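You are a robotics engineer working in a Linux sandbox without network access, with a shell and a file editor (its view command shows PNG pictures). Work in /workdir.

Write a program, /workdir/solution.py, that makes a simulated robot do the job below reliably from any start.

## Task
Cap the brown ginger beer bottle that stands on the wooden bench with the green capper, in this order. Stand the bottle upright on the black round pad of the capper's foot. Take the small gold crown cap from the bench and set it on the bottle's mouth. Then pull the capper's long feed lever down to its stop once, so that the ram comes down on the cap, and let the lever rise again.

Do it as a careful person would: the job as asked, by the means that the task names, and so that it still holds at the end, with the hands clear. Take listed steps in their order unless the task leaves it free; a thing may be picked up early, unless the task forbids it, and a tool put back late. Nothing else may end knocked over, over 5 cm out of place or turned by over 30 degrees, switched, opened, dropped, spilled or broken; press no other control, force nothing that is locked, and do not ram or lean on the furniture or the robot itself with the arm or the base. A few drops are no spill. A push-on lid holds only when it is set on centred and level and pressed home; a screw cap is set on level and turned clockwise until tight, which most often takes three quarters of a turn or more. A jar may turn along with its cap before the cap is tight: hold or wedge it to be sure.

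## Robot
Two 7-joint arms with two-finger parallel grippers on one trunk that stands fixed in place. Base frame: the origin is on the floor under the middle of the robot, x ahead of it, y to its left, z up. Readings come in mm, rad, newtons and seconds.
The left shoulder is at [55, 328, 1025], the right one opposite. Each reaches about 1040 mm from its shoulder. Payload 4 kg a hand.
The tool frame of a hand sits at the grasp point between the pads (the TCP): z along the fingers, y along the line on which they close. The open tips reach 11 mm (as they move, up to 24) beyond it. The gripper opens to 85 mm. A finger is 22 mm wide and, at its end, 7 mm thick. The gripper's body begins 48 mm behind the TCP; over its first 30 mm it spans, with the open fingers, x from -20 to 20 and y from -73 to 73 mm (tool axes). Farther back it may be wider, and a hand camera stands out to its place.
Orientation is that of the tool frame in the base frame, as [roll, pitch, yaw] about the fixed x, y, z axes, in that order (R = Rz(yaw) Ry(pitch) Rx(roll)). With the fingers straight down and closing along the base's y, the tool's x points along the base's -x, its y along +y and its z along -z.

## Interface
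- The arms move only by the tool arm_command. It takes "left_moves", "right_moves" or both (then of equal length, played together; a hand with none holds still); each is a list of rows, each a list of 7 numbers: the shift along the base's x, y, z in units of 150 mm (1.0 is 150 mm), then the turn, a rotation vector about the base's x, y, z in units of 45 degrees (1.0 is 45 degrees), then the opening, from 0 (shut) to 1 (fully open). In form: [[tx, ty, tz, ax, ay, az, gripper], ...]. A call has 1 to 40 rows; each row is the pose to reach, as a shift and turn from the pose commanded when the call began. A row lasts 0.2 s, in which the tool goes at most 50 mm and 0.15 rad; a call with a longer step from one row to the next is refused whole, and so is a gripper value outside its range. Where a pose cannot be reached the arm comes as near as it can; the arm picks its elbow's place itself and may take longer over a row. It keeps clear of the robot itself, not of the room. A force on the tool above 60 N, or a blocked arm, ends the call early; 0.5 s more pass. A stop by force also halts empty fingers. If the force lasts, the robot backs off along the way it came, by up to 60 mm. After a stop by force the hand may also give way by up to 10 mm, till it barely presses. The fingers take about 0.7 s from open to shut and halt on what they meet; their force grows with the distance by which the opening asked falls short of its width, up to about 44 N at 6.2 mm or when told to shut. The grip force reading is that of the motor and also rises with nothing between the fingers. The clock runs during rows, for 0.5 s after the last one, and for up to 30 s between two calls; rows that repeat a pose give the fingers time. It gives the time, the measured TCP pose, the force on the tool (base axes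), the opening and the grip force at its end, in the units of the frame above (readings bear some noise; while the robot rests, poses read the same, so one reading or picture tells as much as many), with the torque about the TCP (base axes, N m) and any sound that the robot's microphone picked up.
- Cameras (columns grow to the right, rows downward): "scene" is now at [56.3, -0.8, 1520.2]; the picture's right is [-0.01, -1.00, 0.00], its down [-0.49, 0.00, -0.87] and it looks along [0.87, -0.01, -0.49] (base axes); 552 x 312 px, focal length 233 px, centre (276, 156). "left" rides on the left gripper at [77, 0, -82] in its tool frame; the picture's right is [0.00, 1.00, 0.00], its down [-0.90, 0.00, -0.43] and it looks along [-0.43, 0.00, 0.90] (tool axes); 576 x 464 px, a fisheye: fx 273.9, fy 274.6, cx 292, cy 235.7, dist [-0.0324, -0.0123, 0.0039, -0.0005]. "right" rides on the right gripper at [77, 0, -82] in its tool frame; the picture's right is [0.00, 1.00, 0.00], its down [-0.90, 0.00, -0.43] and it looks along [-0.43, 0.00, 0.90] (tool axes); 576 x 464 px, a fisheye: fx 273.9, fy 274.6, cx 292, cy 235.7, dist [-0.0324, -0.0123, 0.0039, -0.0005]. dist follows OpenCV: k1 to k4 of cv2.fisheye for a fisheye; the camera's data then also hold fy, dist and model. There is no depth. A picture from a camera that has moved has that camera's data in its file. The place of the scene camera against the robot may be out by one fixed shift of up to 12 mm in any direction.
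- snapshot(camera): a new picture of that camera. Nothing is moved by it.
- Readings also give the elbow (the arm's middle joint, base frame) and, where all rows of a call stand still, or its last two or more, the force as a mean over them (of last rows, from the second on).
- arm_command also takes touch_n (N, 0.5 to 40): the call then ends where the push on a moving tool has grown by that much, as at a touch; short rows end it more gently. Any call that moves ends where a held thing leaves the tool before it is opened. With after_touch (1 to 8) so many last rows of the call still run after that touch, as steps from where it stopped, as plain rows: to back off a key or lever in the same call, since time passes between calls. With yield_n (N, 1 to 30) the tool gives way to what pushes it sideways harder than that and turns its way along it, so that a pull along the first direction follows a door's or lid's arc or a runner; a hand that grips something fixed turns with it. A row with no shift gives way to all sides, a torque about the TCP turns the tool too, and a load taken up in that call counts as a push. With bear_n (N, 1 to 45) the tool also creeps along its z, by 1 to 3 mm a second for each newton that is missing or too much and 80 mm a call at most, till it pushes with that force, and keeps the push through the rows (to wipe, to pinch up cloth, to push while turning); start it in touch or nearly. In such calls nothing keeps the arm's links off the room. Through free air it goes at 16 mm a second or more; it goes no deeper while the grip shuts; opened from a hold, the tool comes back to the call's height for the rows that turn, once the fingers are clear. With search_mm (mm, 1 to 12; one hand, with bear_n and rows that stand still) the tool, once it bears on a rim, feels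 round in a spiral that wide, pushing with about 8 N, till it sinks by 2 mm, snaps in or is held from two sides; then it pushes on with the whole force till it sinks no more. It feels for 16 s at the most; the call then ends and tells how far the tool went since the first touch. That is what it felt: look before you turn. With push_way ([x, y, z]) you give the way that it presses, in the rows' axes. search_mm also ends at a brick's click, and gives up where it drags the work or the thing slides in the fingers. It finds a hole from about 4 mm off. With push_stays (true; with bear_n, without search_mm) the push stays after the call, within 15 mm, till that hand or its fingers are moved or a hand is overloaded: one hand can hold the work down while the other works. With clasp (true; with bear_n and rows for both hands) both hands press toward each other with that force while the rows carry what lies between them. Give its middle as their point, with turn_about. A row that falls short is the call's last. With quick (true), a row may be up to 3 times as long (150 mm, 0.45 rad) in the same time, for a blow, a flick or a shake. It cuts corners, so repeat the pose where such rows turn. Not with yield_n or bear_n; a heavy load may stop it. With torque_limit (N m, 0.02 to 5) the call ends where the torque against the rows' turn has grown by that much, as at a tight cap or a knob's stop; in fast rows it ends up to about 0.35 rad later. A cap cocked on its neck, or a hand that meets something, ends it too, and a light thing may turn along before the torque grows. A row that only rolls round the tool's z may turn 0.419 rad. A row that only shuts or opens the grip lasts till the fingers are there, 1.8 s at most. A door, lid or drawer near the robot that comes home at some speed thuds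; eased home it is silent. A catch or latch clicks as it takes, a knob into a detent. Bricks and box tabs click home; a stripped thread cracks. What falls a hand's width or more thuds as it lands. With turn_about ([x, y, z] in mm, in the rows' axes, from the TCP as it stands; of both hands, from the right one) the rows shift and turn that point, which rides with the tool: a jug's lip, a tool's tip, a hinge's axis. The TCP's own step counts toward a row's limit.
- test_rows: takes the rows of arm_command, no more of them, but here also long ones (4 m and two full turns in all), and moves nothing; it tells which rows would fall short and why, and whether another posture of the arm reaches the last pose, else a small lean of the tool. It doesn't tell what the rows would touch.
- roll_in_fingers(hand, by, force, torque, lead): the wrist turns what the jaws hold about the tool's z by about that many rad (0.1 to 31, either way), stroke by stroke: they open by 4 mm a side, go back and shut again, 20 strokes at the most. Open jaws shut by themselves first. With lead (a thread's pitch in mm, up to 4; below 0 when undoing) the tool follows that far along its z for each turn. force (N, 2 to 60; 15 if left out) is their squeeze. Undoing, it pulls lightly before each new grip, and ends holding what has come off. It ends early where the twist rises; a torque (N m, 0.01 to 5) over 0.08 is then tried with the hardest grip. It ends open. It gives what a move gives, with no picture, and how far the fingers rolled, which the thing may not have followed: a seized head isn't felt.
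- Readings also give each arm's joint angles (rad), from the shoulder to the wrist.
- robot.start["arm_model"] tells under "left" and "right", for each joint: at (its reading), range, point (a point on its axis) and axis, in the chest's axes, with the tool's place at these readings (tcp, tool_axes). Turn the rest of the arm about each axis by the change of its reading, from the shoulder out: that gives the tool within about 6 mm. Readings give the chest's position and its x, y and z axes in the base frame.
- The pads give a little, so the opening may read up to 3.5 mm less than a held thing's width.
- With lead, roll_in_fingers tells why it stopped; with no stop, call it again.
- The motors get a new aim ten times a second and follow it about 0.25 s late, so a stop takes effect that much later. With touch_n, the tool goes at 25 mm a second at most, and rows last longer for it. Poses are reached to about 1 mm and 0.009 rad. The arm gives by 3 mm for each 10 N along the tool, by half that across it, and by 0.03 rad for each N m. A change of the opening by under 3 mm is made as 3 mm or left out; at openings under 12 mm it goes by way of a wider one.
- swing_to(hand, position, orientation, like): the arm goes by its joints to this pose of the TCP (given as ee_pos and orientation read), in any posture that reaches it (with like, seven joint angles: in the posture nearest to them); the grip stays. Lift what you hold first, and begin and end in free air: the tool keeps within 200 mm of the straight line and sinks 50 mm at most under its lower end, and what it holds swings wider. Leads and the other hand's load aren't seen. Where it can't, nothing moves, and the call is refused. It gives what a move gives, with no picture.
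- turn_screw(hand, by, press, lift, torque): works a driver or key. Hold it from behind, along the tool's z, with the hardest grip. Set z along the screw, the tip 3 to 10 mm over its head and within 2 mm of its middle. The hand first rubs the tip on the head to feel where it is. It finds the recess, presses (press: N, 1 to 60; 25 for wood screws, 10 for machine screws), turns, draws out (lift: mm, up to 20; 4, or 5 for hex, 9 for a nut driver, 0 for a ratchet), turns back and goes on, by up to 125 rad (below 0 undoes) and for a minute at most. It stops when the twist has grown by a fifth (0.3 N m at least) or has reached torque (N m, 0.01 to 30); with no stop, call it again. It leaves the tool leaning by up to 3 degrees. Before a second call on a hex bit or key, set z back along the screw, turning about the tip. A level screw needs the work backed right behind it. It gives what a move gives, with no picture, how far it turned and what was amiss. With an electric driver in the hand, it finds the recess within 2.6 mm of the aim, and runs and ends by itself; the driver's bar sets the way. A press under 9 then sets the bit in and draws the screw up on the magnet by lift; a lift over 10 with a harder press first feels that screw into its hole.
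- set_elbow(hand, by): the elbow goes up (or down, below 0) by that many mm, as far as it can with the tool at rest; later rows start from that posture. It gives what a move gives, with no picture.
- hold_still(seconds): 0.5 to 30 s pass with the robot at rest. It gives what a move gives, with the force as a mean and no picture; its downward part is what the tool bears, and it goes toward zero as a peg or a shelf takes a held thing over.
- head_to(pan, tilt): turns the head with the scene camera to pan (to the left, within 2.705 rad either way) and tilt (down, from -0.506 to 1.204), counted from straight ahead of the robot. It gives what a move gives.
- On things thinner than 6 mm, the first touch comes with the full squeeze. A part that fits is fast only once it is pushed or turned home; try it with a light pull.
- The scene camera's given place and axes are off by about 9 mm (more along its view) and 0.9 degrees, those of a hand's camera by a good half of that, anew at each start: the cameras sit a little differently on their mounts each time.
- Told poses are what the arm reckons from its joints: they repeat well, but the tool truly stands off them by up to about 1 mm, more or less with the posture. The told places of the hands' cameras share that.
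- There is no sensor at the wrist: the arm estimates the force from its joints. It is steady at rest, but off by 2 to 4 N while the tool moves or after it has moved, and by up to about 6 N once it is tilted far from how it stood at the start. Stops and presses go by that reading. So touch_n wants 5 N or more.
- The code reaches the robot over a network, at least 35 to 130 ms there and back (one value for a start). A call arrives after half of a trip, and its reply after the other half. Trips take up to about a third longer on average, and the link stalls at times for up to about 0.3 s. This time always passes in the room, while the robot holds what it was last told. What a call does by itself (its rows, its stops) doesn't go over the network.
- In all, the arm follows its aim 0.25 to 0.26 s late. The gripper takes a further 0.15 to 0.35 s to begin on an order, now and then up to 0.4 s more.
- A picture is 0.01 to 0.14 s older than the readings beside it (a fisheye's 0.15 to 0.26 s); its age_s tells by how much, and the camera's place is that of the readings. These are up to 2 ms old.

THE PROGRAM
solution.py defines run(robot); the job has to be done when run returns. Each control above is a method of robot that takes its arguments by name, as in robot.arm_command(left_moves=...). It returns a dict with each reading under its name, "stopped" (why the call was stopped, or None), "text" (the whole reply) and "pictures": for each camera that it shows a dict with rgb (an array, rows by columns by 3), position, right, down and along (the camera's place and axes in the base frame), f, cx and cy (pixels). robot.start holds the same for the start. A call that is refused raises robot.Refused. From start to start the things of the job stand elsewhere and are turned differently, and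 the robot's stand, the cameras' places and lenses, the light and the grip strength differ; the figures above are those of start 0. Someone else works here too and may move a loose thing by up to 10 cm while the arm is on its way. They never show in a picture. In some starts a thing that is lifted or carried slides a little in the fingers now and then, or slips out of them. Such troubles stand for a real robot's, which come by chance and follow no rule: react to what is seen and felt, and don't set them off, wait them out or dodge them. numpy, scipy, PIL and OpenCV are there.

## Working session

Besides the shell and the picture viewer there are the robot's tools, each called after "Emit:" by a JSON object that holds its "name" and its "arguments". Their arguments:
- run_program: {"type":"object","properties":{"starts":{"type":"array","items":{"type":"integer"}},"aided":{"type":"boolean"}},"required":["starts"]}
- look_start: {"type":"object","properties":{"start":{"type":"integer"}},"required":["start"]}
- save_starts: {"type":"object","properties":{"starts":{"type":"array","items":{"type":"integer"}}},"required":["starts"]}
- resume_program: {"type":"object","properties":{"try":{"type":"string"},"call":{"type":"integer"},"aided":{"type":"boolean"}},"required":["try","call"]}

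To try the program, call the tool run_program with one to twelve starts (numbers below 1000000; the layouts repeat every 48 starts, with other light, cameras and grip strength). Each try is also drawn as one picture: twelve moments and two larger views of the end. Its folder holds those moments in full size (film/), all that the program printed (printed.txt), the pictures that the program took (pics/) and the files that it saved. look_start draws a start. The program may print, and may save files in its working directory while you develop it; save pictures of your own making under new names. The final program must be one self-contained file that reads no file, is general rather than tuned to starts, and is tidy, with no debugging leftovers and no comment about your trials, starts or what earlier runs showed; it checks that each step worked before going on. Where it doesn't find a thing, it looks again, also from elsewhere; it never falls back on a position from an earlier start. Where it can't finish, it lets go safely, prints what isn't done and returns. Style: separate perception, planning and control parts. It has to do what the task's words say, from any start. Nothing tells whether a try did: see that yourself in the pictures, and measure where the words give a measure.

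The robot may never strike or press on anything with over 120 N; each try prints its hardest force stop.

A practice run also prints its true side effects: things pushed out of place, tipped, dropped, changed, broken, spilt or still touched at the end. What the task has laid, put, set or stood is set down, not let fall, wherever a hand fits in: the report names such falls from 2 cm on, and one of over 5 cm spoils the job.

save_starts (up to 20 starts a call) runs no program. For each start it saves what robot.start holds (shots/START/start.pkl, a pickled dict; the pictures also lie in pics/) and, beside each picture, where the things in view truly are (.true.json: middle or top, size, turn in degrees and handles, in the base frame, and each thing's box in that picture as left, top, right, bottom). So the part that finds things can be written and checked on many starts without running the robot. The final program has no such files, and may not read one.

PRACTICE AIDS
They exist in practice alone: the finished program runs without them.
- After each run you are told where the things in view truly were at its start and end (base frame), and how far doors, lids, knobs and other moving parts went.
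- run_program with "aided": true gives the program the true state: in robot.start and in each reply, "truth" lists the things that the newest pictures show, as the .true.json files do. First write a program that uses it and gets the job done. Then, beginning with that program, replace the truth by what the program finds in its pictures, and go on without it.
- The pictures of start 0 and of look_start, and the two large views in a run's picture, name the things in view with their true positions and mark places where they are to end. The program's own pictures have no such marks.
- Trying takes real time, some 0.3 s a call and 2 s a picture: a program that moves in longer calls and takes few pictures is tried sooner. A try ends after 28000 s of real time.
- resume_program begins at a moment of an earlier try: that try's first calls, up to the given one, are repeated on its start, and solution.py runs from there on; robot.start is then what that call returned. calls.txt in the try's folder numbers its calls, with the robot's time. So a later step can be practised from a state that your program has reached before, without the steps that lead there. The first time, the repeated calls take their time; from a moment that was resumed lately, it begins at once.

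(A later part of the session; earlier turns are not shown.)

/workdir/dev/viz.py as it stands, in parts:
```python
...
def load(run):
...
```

```bash
cd /workdir; cat src/a_head.py src/b_model.py
```

```text
"""Cap a bottle with the bench capper: bottle on the pad, cap on the bottle, pull the lever.

Parts: geometry, models (robot and workshop), perception, planning, control, the job.
Lengths are in mm. The "site" frame hangs on the capper: its origin is on the floor under
the pad, x points to the capper's column, y to the left and z up.
"""
import itertools
from dataclasses import dataclass

import cv2
import numpy as np
from scipy import ndimage
from scipy.spatial.transform import Rotation

HANDS = ("left", "right")
UP = np.array([0.0, 0.0, 1.0])

BENCH_Z = 905.0
FOOT_Z = 921.0
PAD_Z = 923.0
PAD_RADIUS = 34.0
BOTTLE_HEIGHT = 212.0
BOTTLE_RADIUS = 30.0
MOUTH_RADIUS = 12.2
CAP_RADIUS = 16.0
CAP_HEIGHT = 7.0
CAP_DEPTH = 6.0
LEVER_PIVOT = np.array([18.0, -33.0, 1277.0])
LEVER_REST = np.radians(8.0)
LEVER_STROKE = np.radians(85.0)
LEVER_GRIP = 165.0
FULL_OPENING = 85.0


class Setback(Exception):
    """A step did not work; it may be tried again."""


# ======================================================================== geometry

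def turn(rotvec):
    return Rotation.from_rotvec(rotvec).as_matrix()


def rotvec(matrix):
    return Rotation.from_matrix(matrix).as_rotvec()


def unit(v):
    v = np.asarray(v, float)
    return v / np.linalg.norm(v, axis=-1, keepdims=True)


def heading(azimuth):
    return np.array([np.cos(azimuth), np.sin(azimuth), 0.0])


def attitude(azimuth, pitch):
    """Tool axes with the fingers dipping by pitch, closing level, the camera on top."""
    along = np.cos(pitch) * heading(azimuth) - np.sin(pitch) * UP
    top = np.sin(pitch) * heading(azimuth) + np.cos(pitch) * UP
    return np.column_stack([top, np.cross(along, top), along])


@dataclass
class Pose:
    p: np.ndarray
    R: np.ndarray

    def shifted(self, by):
        return Pose(self.p + by, self.R)

    def apply(self, local):
        return self.p + np.asarray(local, float) @ self.R.T

    def local(self, points):
        return (np.asarray(points, float) - self.p) @ self.R

    def carry(self, pose):
        """A pose given in this frame, in the frame that holds this one."""
        return Pose(self.apply(pose.p), self.R @ pose.R)

    def toward(self, other, part):
        return Pose(self.p + part * (other.p - self.p),
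                    turn(part * rotvec(other.R @ self.R.T)) @ self.R)

    def gap(self, other):
        return np.linalg.norm(other.p - self.p), np.linalg.norm(rotvec(other.R @ self.R.T))


def placed(local, point, R):
    """The tool pose with axes R that puts a point of the tool frame on the given point."""
    return Pose(np.asarray(point, float) - R @ np.asarray(local, float), R)


def interpolate(poses, step, turn_step):
    """The poses after the first, with more in between so that no step is longer than given."""
    out = []
    for a, b in zip(poses, poses[1:]):
        length, angle = a.gap(b)
        n = max(1, int(np.ceil(max(length / step, angle / turn_step))))
        out += [a.toward(b, k / n) for k in range(1, n + 1)]
    return out


# ======================================================================== models

def block(x, y, z):
    """An obstacle: middle, half sizes and corner radius."""
    return [np.mean(x), np.mean(y), np.mean(z), np.ptp(x) / 2, np.ptp(y) / 2, np.ptp(z) / 2, 0.0]


def post(x, y, radius, z):
    return [x, y, np.mean(z), 0.0, 0.0, np.ptp(z) / 2, radius]


# The fixed furniture of the workshop, in the site frame.
WORKSHOP = {
    "bench": [block((-282, 345), (-505, 1800), (0, BENCH_Z))],
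    "walls": [block((338, 600), (-900, 2000), (0, 2600)), block((-2000, 600), (-800, -498), (0, 2600)),
              block((115, 345), (-310, 1400), (1474, 1900)), block((200, 345), (-270, -230), (1360, 1480))],
    "rack": [block((-464, -416), (-500, -178), (0, 1820)), block((-1600, -420), (-500, -182), (0, 1162)),
             block((-1600, -420), (-500, -206), (1160, 1262)), block((-1600, -420), (-500, -182), (1456, 1820))],
    "fruit press": [block((-56, -24), (289, 531), (905, 1293)), block((-114, 32), (281, 329), (905, 915)),
                    block((-114, 32), (491, 539), (905, 915)), post(-40, 410, 90, (980, 1262)),
                    block((-160, -40), (398, 422), (960, 1020)), post(-40, 410, 12, (1290, 1445)),
                    block((-130, 10), (365, 455), (1285, 1360))],
    "can crusher": [block((-84, 48), (-390, -290), (905, 1285)), block((-177, 48), (-398, -282), (905, 921)),
                    block((-66, -5), (-390, -325), (1280, 1450))],
    "stock": [post(179, 200, 73, (905, 955)), block((180, 280), (-350, -175), (905, 1035)),
              post(106, 800, 112, (905, 1095)), block((-10, 340), (930, 1800), (905, 1120))],
    "foot": [block((-137, 0), (-55, 55), (905, PAD_Z)), block((0, 106), (-45, 45), (905, PAD_Z))],
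    "column": [block((46, 104), (-12, 12), (905, 1320))],
    "head": [block((-22, 94), (-22, 22), (1243, 1308)), post(0, 0, 9, (1185, 1367)),
             block((6, 30), (-42, -20), (1265, 1290))],
    "bell": [post(0, 0, 18, (1162, 1190))],
    "lever": [block((-2, 22), (-39, -27), (1277, 1395)), block((-22, 14), (-45, -21), (1390, 1478))],
}

# Spheres (x, y, z, radius) that cover the hand behind its fingers, in the tool frame.
PALM = np.array(
    [(0, 0, -76, 29), (0, 0, -118, 41), (0, 0, -152, 41), (0, 0, -190, 41), (0, 0, -228, 41),
     (0, 0, -268, 50), (76, 0, -101, 22), (50, 0, -118, 12), (65, 0, -150, 22)]
    + [(x, side * y, z, r) for side in (-1, 1) for x, y, z, r in
       [(0, 24, -70, 23), (0, 54, -68, 20), (-43, 6, -95, 15), (-43, 6, -114, 15), (65, 27, -150, 22)]], float)
UPPER_ARM = np.array([(0.0, 75), (0.18, 62), (0.35, 52), (0.5, 52), (0.67, 56), (0.84, 66), (1.0, 72)])
FOREARM = np.array([(0.2, 60), (0.4, 48), (0.6, 43), (0.8, 50), (1.0, 59)])
ARM_SPHERES = len(UPPER_ARM) + len(FOREARM)
FINGERTIP_SPHERES = 6


def finger_reach(opening):
    """How far the fingertips stand beyond the TCP; they swing forward as they close."""
    return np.sqrt(57.15 ** 2 - (opening / 2 - 5.1) ** 2) - 32.2


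def hand_spheres(opening):
    tip, y = finger_reach(opening), opening / 2
    knuckles = [(0, y + 12, tip - 43, 16), (0, 0.5 * y + 32, tip - 64, 19), (0, 0.6 * y + 6, tip - 58, 20)]
    tips = [(-5, y + 4, tip - 6, 7.5), (5, y + 4, tip - 6, 7.5), (0, y + 5, tip - 22, 11)]
    both = [(x, side * y, z, r) for part in (knuckles, tips) for x, y, z, r in part for side in (-1, 1)]
    return np.vstack([PALM, both])


class Arm:
    """Kinematics of one arm, for many postures at once."""

    def __init__(self, model, chest):
        self.at = np.array(model["at"])
        self.points = chest.apply(model["point"])
        self.axes = unit(model["axis"]) @ chest.R.T
        self.tcp = chest.apply(model["tcp"])
        self.tool = chest.R @ Rotation.from_matrix(np.array(model["tool_axes"]).T).as_matrix()
        self.low, self.high = np.array(model["range"]).T
        self.cross = np.array([np.cross(np.eye(3), a) for a in self.axes])

    def forward(self, q):
        """TCP, tool axes, joint points and joint axes for postures q (n by 7)."""
        q = np.atleast_2d(q) - self.at
        R, t = np.broadcast_to(np.eye(3), (len(q), 3, 3)), np.zeros((len(q), 3))
        points, axes = [], []
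        for i, K in enumerate(self.cross):
            points.append(R @ self.points[i] + t)
            axes.append(R @ self.axes[i])
            angle = q[:, i, None, None]
            R = R @ (np.eye(3) + np.sin(angle) * K + (1 - np.cos(angle)) * (K @ K))
            t = points[-1] - R @ self.points[i]
        return R @ self.tcp + t, R @ self.tool, np.stack(points, 1), np.stack(axes, 1)

    def pose(self, q):
        p, R, _, _ = self.forward(q)
        return Pose(p[0], R[0])

    def solve(self, q, p, R, rounds):
        """Least joint motion from q to the poses, as the arm's own controller takes it."""
        q = np.array(q, float)
        for k in range(rounds + 1):
            tcp, tool, points, axes = self.forward(q)
            error = np.hstack([(p - tcp) / 300, rotvec(R @ tool.transpose(0, 2, 1))])
            if k == rounds:
                return q, np.abs(error).max(1) < 0.003
            Jt = np.concatenate([np.cross(axes, tcp[:, None] - points) / 300, axes], 2)
            step = (Jt @ np.linalg.solve(Jt.transpose(0, 2, 1) @ Jt + 2e-4 * np.eye(6), error[..., None]))[..., 0]
            q += step * np.minimum(1, 0.5 / (np.abs(step).max(1, keepdims=True) + 1e-9))

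    def leeway(self, q):
        return np.minimum(q - self.low, self.high - q).min(-1)

    def spheres(self, q, opening):
        """Middles (n, m, 3) and radii (m) of the spheres that cover the arm and its hand."""
        tcp, tool, points, _ = self.forward(q)
        shoulder, elbow, wrist = points[:, 1, None], points[:, 3, None], points[:, 5, None]
        hand = hand_spheres(opening)
        middles = np.concatenate([shoulder + UPPER_ARM[:, :1] * (elbow - shoulder),
                                  elbow + FOREARM[:, :1] * (wrist - elbow),
                                  tcp[:, None] + hand[:, :3] @ tool.transpose(0, 2, 1)], 1)
        return middles, np.concatenate([UPPER_ARM[:, 1], FOREARM[:, 1], hand[:, 3]])


def distance_to(points, obstacles):
    """Signed distance from points (..., 3) to the nearest of the obstacles."""
    x, y, z = (np.ascontiguousarray(points[..., k], np.float32) for k in range(3))
    nearest = np.full(x.shape, 1e4, np.float32)
    for cx, cy, cz, hx, hy, hz, radius in np.array(obstacles, np.float32).reshape(-1, 7):
        dx, dy, dz = np.abs(x - cx) - hx, np.abs(y - cy) - hy, np.abs(z - cz) - hz
        level = np.sqrt(np.maximum(dx, 0) ** 2 + np.maximum(dy, 0) ** 2) + np.minimum(np.maximum(dx, dy), 0) - radius
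        d = np.sqrt(np.maximum(level, 0) ** 2 + np.maximum(dz, 0) ** 2) + np.minimum(np.maximum(level, dz), 0)
        np.minimum(nearest, d, out=nearest)
    return nearest


def bottle_blocks(foot):
    x, y, z = foot
    return [post(x, y, BOTTLE_RADIUS, (z, z + 135)), post(x, y, 24, (z + 135, z + 160)),
            post(x, y, 16, (z + 160, z + BOTTLE_HEIGHT + 2))]


class Space:
    """The room that one arm has, among the furniture, the rest of the robot and the bottle.

    Obstacles named in `close` are those that the hand has to work at: its fingertips may
    meet them, and the rest of the hand counts as clear of them with less room to spare.
    """

    CLOSE_ALLOWANCE = 20.0
    ROBOT_MARGIN = 15.0

    def __init__(self, arm, site, obstacles, others, opening, close=()):
        self.arm, self.site, self.opening, self.others = arm, site, opening, others
        self.far = [b for name, blocks in obstacles.items() if name not in close for b in blocks]
        self.near = [b for name in close for b in obstacles.get(name, [])]
        x, y, z = arm.points[0]
        self.stand = [post(x, y, 52, (700, z + 150))]
        self.trunk = [block((-120, 200), (-430, 430), (0, 745)), post(60, -y, 52, (700, z + 150)),
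                      post(0, 0, 60, (700, 1500)), post(30, 0, 85, (1440, 1580))]

    def clearance(self, q):
        q = np.atleast_2d(q)
        return np.concatenate([self._clearance(q[k:k + 1500]) for k in range(0, len(q), 1500)] or [[]])

    def _clearance(self, q):
        middles, radii = self.arm.spheres(q, self.opening)
        local = self.site.local(middles)
        room = (distance_to(local, self.far) - radii).min(1)
        if self.near:
            gap = (distance_to(local, self.near) - radii)[:, :-FINGERTIP_SPHERES]
            gap[:, ARM_SPHERES:] += self.CLOSE_ALLOWANCE
            room = np.minimum(room, gap.min(1))
        outer = slice(ARM_SPHERES - 2, None)
        own = [(distance_to(middles[:, 2:], self.trunk) - radii[2:]).min(1),
               (distance_to(middles[:, outer], self.stand) - radii[outer]).min(1),
               self._apart(middles[:, outer], radii[outer], middles[:, :3], radii[:3])]
        if self.others is not None:
            own.append(self._apart(middles, radii, *self.others))
        return np.minimum(room, np.min(own, 0) - self.ROBOT_MARGIN)

    @staticmethod
    def _apart(a, a_radii, b, b_radii):
        square = (a * a).sum(2)[:, :, None] + (b * b).sum(2)[:, None] - 2 * a @ b.transpose(0, 2, 1)
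        return (np.sqrt(np.maximum(square, 0)) - a_radii[:, None] - b_radii).min((1, 2))
```

```bash
cd /workdir; cat src/d_plan.py src/e_control.py
```

```text
# ======================================================================== planning

GOOD_ROOM = 32.0
LEAST_ROOM = 4.0
LEAST_LEEWAY = 0.1

BOTTLE_GRIP_HEIGHT = 85.0
BOTTLE_IN_HAND = np.array([0.0, 0.0, 3.0])
BOTTLE_LIFT = 31.0
CAP_PITCH = np.radians(29.0)
CAP_OPENING = 48.0
CAP_LIFT = 32.0
CAP_NOSE_UP = np.radians(16.0)
CAP_STAND_OFF = 48.0
LEVER_OPENING = 60.0
LEVER_IN_HAND = np.array([0.0, 0.0, 4.0])


@dataclass
class Sketch:
    """One way to do a step: named key poses of the tool, and how little it is liked."""
    keys: dict
    cost: float
    choice: tuple


@dataclass
class Plan:
    hand: str
    sketch: Sketch
    posture: np.ndarray
    room: float
    score: float


def follow(arm, q, p, R, legs):
    """Track key poses (p, R: one row of keys for each posture) as the arm would.

    legs gives the number of samples and the space from each key to the next. Returns the
    rows that get through, their first postures, and their least room and joint leeway.
    """
    room, leeway = legs[0][1].clearance(q), arm.leeway(q)
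    rows, first = np.arange(len(q)), q
    for k, (samples, space) in enumerate(legs):
        twist = rotvec(R[:, k + 1] @ R[:, k].transpose(0, 2, 1))
        for part in np.arange(1, samples + 1) / samples:
            keep = (room > LEAST_ROOM) & (leeway > LEAST_LEEWAY)
            rows, q, room, leeway = rows[keep], q[keep], room[keep], leeway[keep]
            if not len(rows):
                return rows, first[rows], room, leeway
            aim = p[rows, k] + part * (p[rows, k + 1] - p[rows, k])
            after, reached = arm.solve(q, aim, turn(part * twist[rows]) @ R[rows, k], 3)
            reached &= np.abs(after - q).max(1) < 0.6
            q = after
            leeway = np.minimum(leeway, np.where(reached, np.minimum(arm.leeway(q), q[:, 3] - 0.3), 0))
            room = np.minimum(room, space.clearance(q))
    keep = (room > LEAST_ROOM) & (leeway > LEAST_LEEWAY)
    return rows[keep], first[rows[keep]], room[keep], leeway[keep]


def rank(hand, arm, sketches, legs, now, rng, seeds=10, stay=False):
    """Plans for the sketches, best first. With stay, they begin in the present posture."""
    if not sketches:
        return []
    p = np.array([[k.p for k in s.keys.values()] for s in sketches])
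    R = np.array([[k.R for k in s.keys.values()] for s in sketches])
    if stay:
        which, q = np.arange(len(p)), np.tile(now, (len(p), 1))
        q, reached = arm.solve(q, p[:, 0], R[:, 0], 12)
    else:
        wrists = np.linalg.norm(p - 310 * R[..., 2] - arm.points[1], axis=2)
        which = np.flatnonzero(((wrists > 245) & (wrists < 728)).all(1))
        if not len(which):
            return []
        which, q, reached = first_postures(arm, which, p[:, 0], R[:, 0], now, rng, seeds)
    which, q = which[reached], q[reached]
    if not len(which):
        return []
    rows, q, room, leeway = follow(arm, q, p[which], R[which], legs)
    which = which[rows]
    score = (np.minimum(room, GOOD_ROOM) + 50 * np.minimum(leeway, 0.3) - 1.2 * np.linalg.norm(q - now, axis=1)
             - np.array([sketches[i].cost for i in which]))
    return [Plan(hand, sketches[which[i]], q[i], room[i], score[i]) for i in np.argsort(-score)[:40]]


def first_postures(arm, which, p, R, now, rng, seeds):
    """Postures for the first poses; sketches that begin alike share theirs."""
    tags = np.round(np.hstack([p[which], 100 * R[which].reshape(-1, 9)]))
    _, leaders, group = np.unique(tags, axis=0, return_index=True, return_inverse=True)
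    leaders = np.repeat(which[leaders], 3 * seeds)
    q = rng.uniform(arm.low + 0.3, arm.high - 0.3, (len(leaders), 7))
    q[:, 1] *= 0.6
    q[::3 * seeds] = now
    q, reached = arm.solve(q, p[leaders], R[leaders], 25)
    q = (q + np.pi) % (2 * np.pi) - np.pi
    elbow_up = arm.forward(q)[2][:, 3, 2] > arm.points[1, 2] - 60
    good = (reached & elbow_up & (arm.leeway(q) > LEAST_LEEWAY)).reshape(-1, 3 * seeds)
    picks = [(i, g * 3 * seeds + k) for i, g in zip(which, group.ravel()) for k in np.flatnonzero(good[g])[:seeds]]
    picks = np.array(picks, int).reshape(-1, 2)
    return picks[:, 0], q[picks[:, 1]], np.ones(len(picks), bool)


class JointPath:
    """A path in joint space that keeps a margin, which may narrow toward its two ends."""

    def __init__(self, space, start, goal, margin):
        self.space, self.margin = space, margin
        self.ends = np.array([start, goal])
        self.end_room = space.clearance(self.ends) - 1.5

    def free_part(self, a, b):
        """The part of the straight way from a to b that is free."""
        n = max(1, int(np.ceil(np.abs(b - a).max() / 0.035)))
        q = a + np.arange(1, n + 1)[:, None] / n * (b - a)
        from_ends = np.linalg.norm(q[:, None] - self.ends, axis=2)
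        needed = np.minimum(self.margin, (self.end_room + 45 * from_ends).min(1))
        blocked = np.flatnonzero(self.space.clearance(q) < needed)
        return blocked[0] / n if len(blocked) else 1.0

    def search(self, rng, rounds=500):
        start, goal = self.ends
        if self.free_part(start, goal) == 1:
            return [start, goal]
        arm = self.space.arm
        trees = [([start], [-1]), ([goal], [-1])]
        for k in range(rounds):
            aim = rng.uniform(arm.low + 0.15, arm.high - 0.15)
            aim[1] *= 0.6
            if rng.random() < 0.5:
                near = start + rng.random() * (goal - start) + rng.normal(0, 0.6, 7)
                aim = np.clip(near, arm.low + 0.15, arm.high - 0.15)
            if self._grow(trees[k % 2], aim, 1.0) is None:
                continue
            if self._grow(trees[1 - k % 2], trees[k % 2][0][-1], np.inf):
                halves = [self._branch(tree) for tree in trees]
                return self._shorten(halves[0][::-1] + halves[1][1:], rng)
        return None

    def _grow(self, tree, aim, reach):
        """Grow toward aim: None if nothing was added, else whether aim was reached."""
        nodes, parents = tree
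        distance = np.linalg.norm(np.array(nodes) - aim, axis=1)
        i = int(np.argmin(distance))
        end = nodes[i] + min(1.0, reach / max(distance[i], 1e-9)) * (aim - nodes[i])
        part = self.free_part(nodes[i], end)
        if part < 1 and part * min(reach, distance[i]) < 0.08:
            return None
        nodes.append(nodes[i] + (part if part == 1 else 0.8 * part) * (end - nodes[i]))
        parents.append(i)
        return part == 1

    @staticmethod
    def _branch(tree):
        nodes, parents = tree
        i, out = len(nodes) - 1, []
        while i >= 0:
            out.append(nodes[i])
            i = parents[i]
        return out

    def _shorten(self, path, rng):
        for _ in range(50):
            if len(path) < 3:
                break
            i, j = np.sort(rng.choice(len(path) - 1, 2, replace=False))
            a = path[i] + rng.random() * (path[i + 1] - path[i])
            b = path[j] + rng.random() * (path[j + 1] - path[j])
            if self.free_part(a, b) == 1:
                path = path[:i + 1] + [a, b] + path[j + 1:]
        out, i = [path[0]], 0
        while i < len(path) - 1:
            i = next(j for j in range(len(path) - 1, i, -1) if j == i + 1 or self.free_part(path[i], path[j]) == 1)
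            out.append(path[i])
        return out


def joint_path(space, start, goal, rng):
    for margin in (40.0, 20.0):
        path = JointPath(space, start, goal, margin).search(rng)
        if path:
            return path
    return None


def swing_stops(arm, path):
    """Stops along a joint path, close enough for the tool to stay near the line between them."""
    def split(a, b):
        parts = np.linspace(0, 1, 13)[:, None]
        tcp = arm.forward(a + parts * (b - a))[0]
        stray = np.linalg.norm(tcp - (tcp[0] + parts * (tcp[-1] - tcp[0])), axis=1).max()
        sink = min(tcp[0, 2], tcp[-1, 2]) - tcp[:, 2].min()
        if stray < 120 and sink < 25 and np.abs(b - a).max() < 2.0:
            return [b]
        return split(a, (a + b) / 2) + split((a + b) / 2, b)
    return [q for a, b in zip(path, path[1:]) for q in split(a, b)]


def cap_in_hand():
    """Where the middle of the cap's lower rim is to lie in the tool frame."""
    corner = np.array([-11.0, 0.0, finger_reach(2 * CAP_RADIUS)])
    return corner + attitude(0.0, CAP_PITCH).T @ np.array([-3.0, 0.0, -0.5])


def lever_frame(angle):
    """The lever's grip, pulled down by angle: x out along the lever, z against the pull."""
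    lean = LEVER_REST + angle
    out = np.array([-np.sin(lean), 0.0, np.cos(lean)])
    back = np.array([np.cos(lean), 0.0, np.sin(lean)])
    return Pose(LEVER_PIVOT + LEVER_GRIP * out, np.column_stack([out, np.cross(back, out), back]))


def bottle_keys(foot, choice):
    """Key poses (site frame) that take the bottle from where its foot stands to the pad."""
    take, put, pitch, draw = choice
    def held(point, azimuth):
        return placed(BOTTLE_IN_HAND, point + BOTTLE_GRIP_HEIGHT * UP, attitude(azimuth, pitch))
    high = BENCH_Z + BOTTLE_LIFT
    lifted = np.array([foot[0], foot[1], high])
    grip, stood = held(foot, take), held(PAD_Z * UP, put)
    return {"look": grip.shifted(-125 * heading(take) + 50 * UP),
            "near": grip.shifted(-62 * heading(take)),
            "grip": grip,
            "lifted": held(lifted, take),
            "drawn": held(lifted - draw * heading(take), take),
            "before": held(high * UP - 70 * heading(put), put),
            "over": held(high * UP, put),
            "stood": stood,
            "clear": stood.shifted(-100 * heading(put))}


def cap_keys(cap, choice):
    """Key poses (site frame) that take the cap from where it lies to the bottle's mouth."""
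    take, put, draw = choice
    local = cap_in_hand()
    grip = placed(local, cap, attitude(take, CAP_PITCH))
    lifted = grip.shifted((BENCH_Z + CAP_LIFT - cap[2]) * UP)
    mouth = (PAD_Z + BOTTLE_HEIGHT) * UP
    level, raised = attitude(put, CAP_PITCH), attitude(put, CAP_PITCH - CAP_NOSE_UP)
    seated = placed(local, mouth - CAP_DEPTH * UP, level)
    return {"look": grip.shifted(60 * UP - 25 * heading(take)),
            "grip": grip,
            "lifted": lifted,
            "drawn": lifted.shifted(-draw * heading(take) + 10 * UP),
            "below": placed(local, (BENCH_Z + CAP_LIFT + 20) * UP - 120 * heading(put), level),
            "facing": placed(local, mouth + 2 * UP - CAP_STAND_OFF * heading(put), raised),
            "over": placed(local, mouth + 2 * UP, raised),
            "seated": seated,
            "clear": seated.shifted(-90 * heading(put))}


def lever_hold(angle, choice):
    around, lean, roll = choice
    R = turn([around, 0, 0]) @ turn([0, lean, 0]) @ turn([0, 0, roll])
    return lever_frame(angle).carry(placed(LEVER_IN_HAND, np.zeros(3), R))


def lever_keys(choice):
    """Key poses (site frame) that take the lever's grip and pull it down."""
    grip = lever_hold(0.0, choice)
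    keys = {"look": grip.shifted(-85 * grip.R[:, 2]), "grip": grip}
    for k in range(1, 5):
        keys[f"pull {k}"] = lever_hold(k / 4 * LEVER_STROKE, choice)
    return keys


class Planner:
    """Chooses the hand, the way of taking hold and the posture for each step."""

    def __init__(self, arms, site):
        self.arms, self.site = arms, site
        self.postures = {}
        self.bottle = None
        self.rng = np.random.default_rng(0)

    def obstacles(self, without=()):
        found = {name: blocks for name, blocks in WORKSHOP.items() if name not in without}
        if self.bottle is not None and "bottle" not in without:
            found["bottle"] = bottle_blocks(self.site.local(self.bottle))
        return found

    def space(self, hand, opening, close=(), without=(), alone=False, extra=None):
        other = HANDS[1 - HANDS.index(hand)]
        others = None if alone else self.arms[other].spheres(self.postures[other], FULL_OPENING)
        return Space(self.arms[hand], self.site, {**self.obstacles(without), **(extra or {})}, others, opening, close)

    def sketch(self, keys, cost, choice):
        return Sketch({name: self.site.carry(pose) for name, pose in keys.items()}, cost, choice)

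    def rank(self, hand, sketches, legs, **how):
        return rank(hand, self.arms[hand], sketches, legs, self.postures[hand], self.rng, **how)

    def bottle_sketch(self, choice):
        keys = bottle_keys(self.site.local(self.bottle), choice)
        way = [keys[name].apply(BOTTLE_IN_HAND) for name in ("lifted", "drawn", "before", "over")]
        axis = np.concatenate([np.linspace(a, b, 12) for a, b in zip(way, way[1:])])
        tall = [b for name in ("fruit press", "can crusher", "column", "walls") for b in WORKSHOP[name]]
        room = min((distance_to(axis + rise * UP, tall) - BOTTLE_RADIUS).min() for rise in (-45, 0, 45))
        if room < LEAST_ROOM:
            return None
        take, put, _, draw = choice
        cost = max(0.0, 16 - room) + 3 * abs(put) + 2 * abs(take - put) + draw / 40
        return self.sketch(keys, cost, choice)

    def bottle_legs(self, hand, alone):
        free = self.space(hand, FULL_OPENING, alone=alone)
        around = self.space(hand, FULL_OPENING, without=("bottle",), alone=alone)
        holding = self.space(hand, 2 * BOTTLE_RADIUS, close=("bell",), without=("bottle",), alone=alone)
        leaving = self.space(hand, FULL_OPENING, close=("bell",), without=("bottle",), alone=alone)
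        return [(2, free), (2, around), (1, holding), (2, holding), (8, holding), (2, holding), (1, leaving),
                (2, leaving)]

    def bottle_plans(self, hand):
        choices = [(np.radians(take), np.radians(put), np.radians(pitch), draw)
                   for take in range(-135, 136, 15) for put in (-50, -25, 0, 25, 50)
                   for pitch in (12, 27) for draw in (0, 90) if abs(take - put) <= 90]
        sketches = [s for s in map(self.bottle_sketch, choices) if s]
        return self.rank(hand, sketches, self.bottle_legs(hand, True), seeds=6)

    def cap_sketch(self, cap, choice):
        take, put, draw = choice
        return self.sketch(cap_keys(self.site.local(cap), choice), 7 * abs(put) + 2 * abs(take - put) + draw / 40, choice)

    def cap_legs(self, hand, alone):
        low = self.space(hand, CAP_OPENING, close=("bench", "foot", "bottle"), alone=alone)
        carrying = self.space(hand, 2 * CAP_RADIUS, close=("bench", "foot"), alone=alone)
        capping = self.space(hand, 2 * CAP_RADIUS, close=("bottle", "bell", "head"), alone=alone)
        return [(2, low), (1, low), (3, carrying), (8, carrying), (5, capping), (2, capping), (2, capping), (2, capping)]

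    def cap_plans(self, hand, cap):
        choices = [(np.radians(take), np.radians(put), draw)
                   for take in range(-135, 136, 15) for put in (-50, -35, -20, 0, 20, 35)
                   for draw in (0, 110) if abs(take - put) <= 100]
        return self.rank(hand, [self.cap_sketch(cap, c) for c in choices], self.cap_legs(hand, True), seeds=8)

    def lever_sketch(self, choice):
        around, lean, _ = choice
        return self.sketch(lever_keys(choice), 5 * abs(np.cos(around)) + 4 * abs(lean), choice)

    def lever_legs(self, hand, alone):
        reaching = self.space(hand, LEVER_OPENING, without=("lever",), alone=alone)
        return [(2, reaching)] + 4 * [(3, self.space(hand, 24.0, without=("lever",), alone=alone))]

    def lever_plans(self, hand):
        choices = [(np.radians(around), np.radians(lean), roll) for around in range(-90, 91, 15)
                   for lean in (0, -20, -40, -55) for roll in (0.0, np.pi)]
        return self.rank(hand, [self.lever_sketch(c) for c in choices], self.lever_legs(hand, True), seeds=14)


# ======================================================================== control

class Driver:
    """Moves the arms and keeps track of what they were told and what they report."""

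    def __init__(self, robot):
        self.robot, self.reading = robot, robot.start
        self.aim = {hand: self.pose(hand) for hand in HANDS}
        self.opening = {hand: min(self.width(hand), FULL_OPENING) for hand in HANDS}

    def pose(self, hand):
        return Pose(np.array(self.reading[f"{hand}_ee_pos"], float),
                    Rotation.from_euler("xyz", self.reading[f"{hand}_orientation"]).as_matrix())

    def posture(self, hand):
        return np.array(self.reading[f"{hand}_joint angles"], float)

    def force(self, hand):
        return np.array(self.reading[f"{hand}_wrist_force"], float)

    def width(self, hand):
        return self.reading[f"{hand}_gripper_width"]

    def rows(self, hand, poses):
        start, grip = self.aim[hand], self.opening[hand] / FULL_OPENING
        return [[*map(float, (pose.p - start.p) / 150), *map(float, rotvec(pose.R @ start.R.T) / (np.pi / 4)), grip]
                for pose in poses]

    def send(self, hand, poses, **options):
        """Play the poses, one for each row. Returns why the arm stopped early, or None."""
        for k in range(0, len(poses), 40):
            part = poses[k:k + 40]
            self.reading = self.robot.arm_command(**{f"{hand}_moves": self.rows(hand, part)}, **options)
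            self.aim[hand] = self.pose(hand) if self.reading["stopped"] else part[-1]
            if self.reading["stopped"]:
                return self.reading["stopped"]
        return None

    def move(self, hand, *keys, speed=120.0, **options):
        """Go straight through the key poses at the given speed (mm/s)."""
        poses = interpolate([self.aim[hand], *keys], 0.2 * speed, min(0.12, speed / 900))
        return self.send(hand, poses, **options)

    def grip(self, hand, opening):
        self.opening[hand] = opening
        self.send(hand, [self.aim[hand]])
        return self.width(hand)

    def swing(self, hand, pose, posture):
        self.reading = self.robot.swing_to(
            hand=hand, position=pose.p.tolist(), like=posture.tolist(),
            orientation=Rotation.from_matrix(pose.R).as_euler("xyz").tolist())
        self.aim[hand] = self.pose(hand) if self.reading["stopped"] else pose
        return self.reading["stopped"]

    def rest(self, seconds=0.5):
        self.reading = self.robot.hold_still(seconds=seconds)

    def picture(self, camera):
        return self.robot.snapshot(camera=camera)["pictures"][camera]
```

```bash
cd /workdir; cat dev/viz.py dev/feas.py dev/xlib2.py dev/mk.sh; cat dev/e2.py
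```

```text
import numpy as np,cv2,pickle
from scipy.spatial.transform import Rotation as Rot
np.set_printoptions(precision=2,suppress=True,linewidth=150)
def proj(c,P):
    M=np.array([c['right'],c['down'],c['along']]); q=(np.asarray(P,float)-np.array(c['position']))@M.T
    if 'dist' in c:
        r=np.hypot(q[...,0],q[...,1]); th=np.arctan2(r,q[...,2]); k=c['dist']
        td=th*(1+k[0]*th**2+k[1]*th**4+k[2]*th**6+k[3]*th**8); s=td/np.maximum(r,1e-9)
        return np.stack([c['cx']+c['f']*q[...,0]*s,c['cy']+c['fy']*q[...,1]*s],-1)
    z=np.where(q[...,2]>1,q[...,2],1e-3)
    return np.stack([c['cx']+c['f']*q[...,0]/z,c['cy']+c['f']*q[...,1]/z],-1)
def unwarp(c,o,u,v,ur,vr,sc=3,grid=20,gain=1.0):
    us=np.arange(ur[0],ur[1],1/sc); vs=np.arange(vr[1],vr[0],-1/sc)
    U,V=np.meshgrid(us,vs)
    P=np.array(o,float)+U[...,None]*np.array(u)+V[...,None]*np.array(v)
    px=(proj(c,P)-0.5).astype(np.float32)
    im=cv2.remap(np.ascontiguousarray(c['rgb'][:,:,::-1]),px[...,0],px[...,1],cv2.INTER_CUBIC)
    im=(255*(im/255.)**gain).astype(np.uint8)
    if grid:
        ov=im.copy()
        for a in range(int(np.ceil(ur[0]/grid))*grid,int(ur[1]),grid):
            x=int(round((a-ur[0])*sc)); cv2.line(ov,(x,0),(x,im.shape[0]),(0,255,255),1)
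        for a in range(int(np.ceil(vr[0]/grid))*grid,int(vr[1]),grid):
            y=int(round((vr[1]-a)*sc)); cv2.line(ov,(0,y),(im.shape[1],y),(0,255,255),1)
        im=cv2.addWeighted(im,0.7,ov,0.3,0)
        k=max(1,int(np.ceil(36/(grid*sc))))
        for a in range(int(np.ceil(ur[0]/grid/k))*grid*k,int(ur[1]),grid*k):
            cv2.putText(im,str(a),(int(round((a-ur[0])*sc))-10,10),0,0.38,(0,0,255),1)
        for a in range(int(np.ceil(vr[0]/grid/k))*grid*k,int(vr[1]),grid*k):
            cv2.putText(im,str(a),(0,int(round((vr[1]-a)*sc))+4),0,0.38,(0,0,255),1)
    return im
def hcat(ims):
    h=max(i.shape[0] for i in ims); return np.hstack([cv2.copyMakeBorder(i,0,h-i.shape[0],0,4,0) for i in ims])
def vcat(ims):
    w=max(i.shape[1] for i in ims); return np.vstack([cv2.copyMakeBorder(i,0,4,0,w-i.shape[1],0) for i in ims])
def load(run):
    Rw,o,log=pickle.load(open(f'/workdir/runs/{run}/log.pkl','rb'))
    out=[];last=None
    for tag,r in log:
        if 'left_ee_pos' in r: last=r
        for n,c in r.get('pictures',{}).items():
            c=dict(c); c['position']=Rw.T@(np.array(c['position'])-o)
            for k in('right','down','along'): c[k]=Rw.T@np.array(c[k])
            c['name']=n;c['tag']=tag
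            for h in('left','right'):
                if last: c[h+'_pose']=(Rw.T@(np.array(last[h+'_ee_pos'])-o),Rw.T@Rot.from_euler('xyz',last[h+'_orientation']).as_matrix()); c[h+'_q']=last[h+'_joint angles']
            out.append(c)
    return out
import json
def truth(s):
    T={}
    for t in json.load(open(f'/workdir/shots/{s}/pics/000_scene.true.json'))['things']: T.setdefault(t['name'],t)
    f=T['bottle capper foot']; Rw=Rot.from_rotvec([0,0,np.radians(f['yaw']+90)]).as_matrix(); o=np.array(f['top'][:2]+[0.])
    return T,Rw,o
def shot(s,n):
    T,Rw,o=truth(s); d=pickle.load(open(f'/workdir/shots/{s}/start.pkl','rb'))
    c=dict(d['pictures'][n]); c['position']=Rw.T@(np.array(c['position'])-o)
    for k in('right','down','along'): c[k]=Rw.T@np.array(c[k])
    return c
def drawbox(im,c,lo,hi,col=(0,255,255),sc=1):
    import itertools
    B=np.array([lo,hi],float)
    for ax in range(3):
        o=[a for a in range(3) if a!=ax]
        for i,j in itertools.product((0,1),(0,1)):
            P=np.zeros((40,3)); P[:,ax]=np.linspace(lo[ax],hi[ax],40); P[:,o[0]]=B[i,o[0]]; P[:,o[1]]=B[j,o[1]]
            d=P-c['position']; ok=(d@c['along'])/np.linalg.norm(d,axis=1)>0.3
            px=(proj(c,P)*sc).astype(np.int32)
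            for k in range(39):
                if ok[k] and ok[k+1]: cv2.line(im,tuple(px[k].tolist()),tuple(px[k+1].tolist()),col,1)
import sys,time,pickle,json
exec(''.join(open(f'/workdir/src/{n}.py').read() for n in('a_head','b_model','d_plan')))
import viz
np.set_printoptions(precision=2,suppress=True,linewidth=170)
def setup(s):
    d=pickle.load(open(f'/workdir/shots/{s}/start.pkl','rb')); T,Rw,o=viz.truth(s)
    chest=Pose(np.array(d['chest position']),np.eye(3))
    pl=Planner({h:Arm(d['arm_model'][h],chest) for h in HANDS},Pose(o,Rw))
    pl.postures={h:np.array(d[h+'_joint angles']) for h in HANDS}
    b=np.array(T['ginger beer bottle']['centre']);b[2]=905;pl.bottle=b
    c=np.array(T['crown cap']['centre']);c[2]=905
    return pl,c
def show(P):
    if not P: return '   none'
    p=P[0]; return f"sc {p.score:5.1f} room {p.room:4.1f} {[round(float(np.degrees(v))) if abs(v)<7 else v for v in p.sketch.choice]}"
if __name__=='__main__':
  for s in map(int,sys.argv[1:]):
    pl,c=setup(s);t=time.time()
    print(s,'bot',pl.site.local(pl.bottle)[:2].round(),'cap',pl.site.local(c)[:2].round(),'start clear',[pl.space(h,85).clearance(pl.postures[h]).round() for h in HANDS])
    print('   B',' | '.join(show(pl.bottle_plans(h)) for h in HANDS))
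    pl.bottle=pl.site.apply([0,0,923])
    print('   C',' | '.join(show(pl.cap_plans(h,c)) for h in HANDS))
    print('   L',' | '.join(show(pl.lever_plans(h)) for h in HANDS),round(time.time()-t,1))
import pickle,time
np.set_printoptions(precision=2,suppress=True,linewidth=170)
class Spy:
    def __init__(s,robot): s.r=robot; s.start=robot.start; s.Refused=robot.Refused; s.log=[]; s.last=robot.start
    def __getattr__(s,n):
        def f(**kw):
            r=getattr(s.r,n)(**kw); s.log.append((n,r))
            if 'left_ee_pos' in r: s.last=r
            if r.get('truth'): s.truth=r['truth']
            return r
        return f
class X:
    def __init__(s,robot):
        s.spy=Spy(robot); s.d=Driver(s.spy); d=robot.start
        s.spy.truth=d.get('truth') or robot.snapshot(camera='scene')['truth']
        f=s.T('bottle capper foot'); s.site=Pose(np.array(f['top'][:2]+[0.]),turn([0,0,np.radians(f['yaw']+90)]))
        model=d.get('arm_model') or pickle.load(open('/workdir/shots/0/start.pkl','rb'))['arm_model']
        s.pl=Planner({h:Arm(model[h],Pose(np.array([0,0,1024.8]),np.eye(3))) for h in HANDS},s.site)
        s.sync(); s.pl.bottle=s.foot('ginger beer bottle')
    def T(s,n): return next((t for t in s.spy.truth if t['name']==n),None)
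    def foot(s,n):
        t=s.T(n); return np.array(t['centre'][:2]+[t['foot_top_z'][0]])
    def sync(s): s.pl.postures={h:s.d.posture(h) for h in HANDS}
    def say(s,h,tag):
        r=s.d.reading; print(f"[{len(s.spy.log)}] {tag}: t={r['time_s']} p={s.site.local(s.d.pose(h).p)} aim={s.site.local(s.d.aim[h].p)} F={s.site.R.T@s.d.force(h)} w={s.d.width(h)} gf={r[h+'_finger_force']} {r['stopped'] or ''} {[l for l in r['text'].splitlines() if 'sound' in l]or ''}")
    def travel(s,h,goal):
        s.sync(); t=time.time(); path=joint_path(s.pl.space(h,s.d.width(h)),s.pl.postures[h],goal,s.pl.rng)
        print('path',len(path),round(time.time()-t,1))
        for q in swing_stops(s.pl.arms[h],path):
            q0=s.d.posture(h); s.d.swing(h,s.pl.arms[h].pose(q),q); s.say(h,f'swing {np.abs(q-q0).max():.2f} dq={np.abs(s.d.posture(h)-q).max():.3f}')
        s.sync()
    def goto(s,h,pose):
        s.sync(); sp=s.pl.space(h,s.d.width(h))
        P=s.pl.rank(h,[s.pl.sketch({'a':pose,'b':pose},0,())],[(1,sp)],seeds=40)
        s.travel(h,P[0].posture)
    def tell(s,cam,*names):
        s.d.picture(cam)
        for n in names:
            t=s.T(n)
            if t: print('   ',n,s.site.local(t['centre']),t.get('tilt'),t.get('foot_top_z'),t.get('now'))
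    def save(s): pickle.dump((s.site.R,s.site.p,s.spy.log),open('log.pkl','wb'))
#!/bin/bash
cd /workdir; cat src/a_head.py src/b_model.py src/d_plan.py src/e_control.py dev/xlib2.py dev/$1.py > solution.py
def run(robot):
    x=X(robot); d=x.d; h='left'; pl=x.pl
    try:
        cap=x.foot('crown cap')
        x.goto(h,Pose(np.array([-200,-50,1330.]),attitude(np.radians(170),np.radians(20))) ) if 0 else None
        P=pl.bottle_plans(h)[0]; k=P.sketch.keys; print(P.sketch.choice,P.room)
        x.travel(h,P.posture); x.tell(h,'ginger beer bottle')
        d.move(h,k['near']); x.say(h,'near'); x.tell(h)
        d.move(h,k['grip'],speed=60); x.say(h,'grip'); x.tell(h)
        d.grip(h,0); x.say(h,'shut'); x.tell(h,'ginger beer bottle')
        d.move(h,k['lifted'],speed=60); x.say(h,'lifted'); d.rest(); x.say(h,'rest')
        d.move(h,k['drawn'],k['before'],k['over'],speed=90); x.say(h,'over'); x.tell(h,'ginger beer bottle')
        d.move(h,k['stood'].shifted(-5*UP),speed=15,touch_n=6); x.say(h,'stood'); x.tell(h,'ginger beer bottle')
        d.grip(h,85); x.say(h,'open')
        d.move(h,k['clear']); x.say(h,'clear'); x.tell(h,'ginger beer bottle')
        pl.bottle=x.foot('ginger beer bottle'); x.sync()
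        P=pl.cap_plans(h,cap)[0]; k=P.sketch.keys; print(P.sketch.choice,P.room)
        x.travel(h,P.posture); d.grip(h,CAP_OPENING); x.tell(h,'crown cap')
        d.move(h,k['grip'].shifted(8*UP),speed=60); x.say(h,'hover'); x.tell(h)
        d.move(h,k['grip'].shifted(-6*UP),speed=10,touch_n=6); x.say(h,'touch')
        d.move(h,d.aim[h].shifted(1.3*UP)); x.say(h,'up')
        d.grip(h,0); x.say(h,'shut'); x.tell(h,'crown cap')
        d.move(h,k['lifted'],speed=60); x.say(h,'lifted'); x.tell(h,'crown cap')
        d.move(h,k['drawn'],k['below'],k['facing']); x.say(h,'facing'); x.tell(h,'crown cap','ginger beer bottle'); x.tell('scene')
    finally: x.save()
```

View /workdir/start0/pics/000_scene.png

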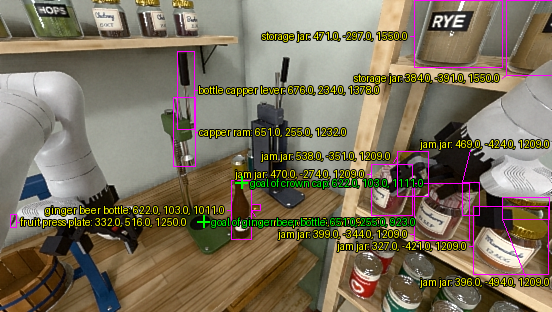

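```bash
cd /workdir; ls runs/009_start11 runs/009_start11/pics runs/005_start2/pics | head -80; cat dev/e5.py; cat dev/e4.py; python3 -c "
import pickle;d=pickle.load(open('shots/0/start.pkl','rb'));print(d.keys());print(d['arm_model']['left']['range']);print({k:v for k,v in d['pictures']['left'].items() if k!='rgb'});print({k:v for k,v in d['pictures']['scene'].items() if k!='rgb'})"
```

```text
runs/005_start2/pics:
000_left.json
000_left.png
000_right.json
000_right.png
000_scene.json
000_scene.png
008_left.json
008_left.png
010_left.json
010_left.png
012_left.json
012_left.png
015_left.json
015_left.png
020_left.json
020_left.png
022_left.json
022_left.png
025_left.json
025_left.png
029_left.json
029_left.png
031_left.json
031_left.png
036_left.json
036_left.png
038_left.json
038_left.png
041_left.json
041_left.png
042_scene.json
042_scene.png

runs/009_start11:
calls.txt
film
film.png
log.pkl
pics
printed.txt
rec.pkl
solution.py

runs/009_start11/pics:
000_left.json
000_left.png
000_right.json
000_right.png
000_scene.json
000_scene.png
007_left.json
007_left.png
def run(robot):
    x=X(robot); d=x.d; h='left'; pl=x.pl; arm=pl.arms[h]; rng=np.random.default_rng(1); rec=[]
    def sw(q):
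        q0=d.posture(h); t=d.reading['time_s']; t0=time.time()
        try: d.swing(h,arm.pose(q),q)
        except robot.Refused as e: rec.append((q0,q,None,0,time.time()-t0)); return False
        rec.append((q0,q,d.posture(h),d.reading['time_s']-t,time.time()-t0)); return True
    try:
        def base(pose): return Pose(x.site.local(pose.p),x.site.R.T@pose.R)
        sp=pl.space(h,85); pose=base(Pose(np.array([380,250,1350.]),attitude(np.radians(-140),np.radians(-15))))
        P=pl.rank(h,[pl.sketch({'a':pose,'b':pose},0,())],[(1,sp)],seeds=40)
        path=joint_path(sp,d.posture(h),P[0].posture,rng)
        for q in swing_stops(arm,path):
            q0=d.posture(h)
            if not sw(q):
                for f in (0.25,0.5,0.75,1): sw(q0+f*(q-q0))
        x.tell(h)
        for k in range(60):
            q0=d.posture(h); size=[0.15,0.4,0.8,1.4][k%4]
            while True:
                v=rng.uniform(-1,1,7); q=q0+v/np.abs(v).max()*size
                if rng.random()<0.004: size*=0.8
                if arm.leeway(q)<0.1 or q[3]<0.3: continue
                Q=q0+np.linspace(0,1,20)[:,None]*(q-q0)
                if sp.clearance(Q)[3:].min()>min(110,sp.clearance(q0)[0]) and len(swing_stops(arm,[q0,q]))==1: break
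            sw(q)
    finally: x.save(); pickle.dump(rec,open('rec.pkl','wb'))
def run(robot):
    x=X(robot); d=x.d; h='left'; pl=x.pl
    try:
        d.opening[h]=0; ch=tuple(np.radians([-60,-40,0]))
        hold=lambda a: x.site.carry(lever_hold(np.radians(a),ch))
        d.aim[h]=hold(45)
        for a in (49,51,52,53,54,55,56,57,58,60,62,64):
            r=d.move(h,hold(a),speed=60)
            lf=x.site.carry(lever_frame(np.radians(a))); F=lf.R.T@d.force(h); e=lf.R.T@(d.pose(h).p-d.aim[h].p)
            extra=[l for l in d.reading['text'].splitlines() if not l.startswith(('left','right','chest','head','time'))]
            x.d.picture('scene'); print(a,'F',F.round(),'err',e.round(1),r,x.T('bottle capper lever')['now'],x.T('capper ram')['now'],(x.T('crown cap') or {}).get('foot_top_z'),extra)
        d.move(h,*[hold(a) for a in range(60,-1,-5)],speed=80); x.say(h,'up')
        d.grip(h,60); d.move(h,x.site.carry(lever_keys(ch)['look']))
        x.goto(h,placed([0,0,0],[-90,0,1150],attitude(0,np.radians(10))))
        x.tell(h,'crown cap','ginger beer bottle'); print([t['name'] for t in x.spy.truth if 'cap' in t['name']])
        x.goto(h,placed([0,0,0],[-250,-60,1350],attitude(np.radians(-100),np.radians(10))) if 0 else placed([0,0,0],[-300,60,1400],attitude(np.radians(-130),np.radians(-10))))
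        x.tell(h)
    finally: x.save()
dict_keys(['stopped', 'text', 'time_s', 'left_ee_pos', 'left_orientation', 'left_wrist_force', 'left_wrist_torque', 'left_gripper_width', 'left_finger_force', 'left_joint angles', 'left_elbow', 'right_ee_pos', 'right_orientation', 'right_wrist_force', 'right_wrist_torque', 'right_gripper_width', 'right_finger_force', 'right_joint angles', 'right_elbow', 'chest position', 'chest axes', 'head pan, tilt', 'pictures', 'arm_model'])
[[-3.05433, 3.05433], [-2.19911, 2.19911], [-3.05433, 3.05433], [0.03491, 2.53073], [-3.05433, 3.05433], [-2.04204, 2.04204], [-3.05433, 3.05433]]
{'position': array([ 296.7,  335.1, 1210.4]), 'right': array([ 4.0e-04,  1.0e+00, -1.9e-03]), 'down': array([9.036e-01, 4.000e-04, 4.285e-01]), 'along': array([ 0.4285, -0.0019, -0.9035]), 'f': 273.9, 'cx': 292.0, 'cy': 235.7, 'fy': 274.6, 'dist': array([-0.0324, -0.0123,  0.0039, -0.0005]), 'model': 'fisheye', 'age_s': 0.237}
{'position': array([ 5.6300e+01, -8.0000e-01,  1.5202e+03]), 'right': array([-0.0073, -1.    ,  0.    ]), 'down': array([-0.4912,  0.0036, -0.871 ]), 'along': array([ 0.871 , -0.0064, -0.4913]), 'f': 233.3, 'cx': 276.0, 'cy': 156.0, 'age_s': 0.032}
```

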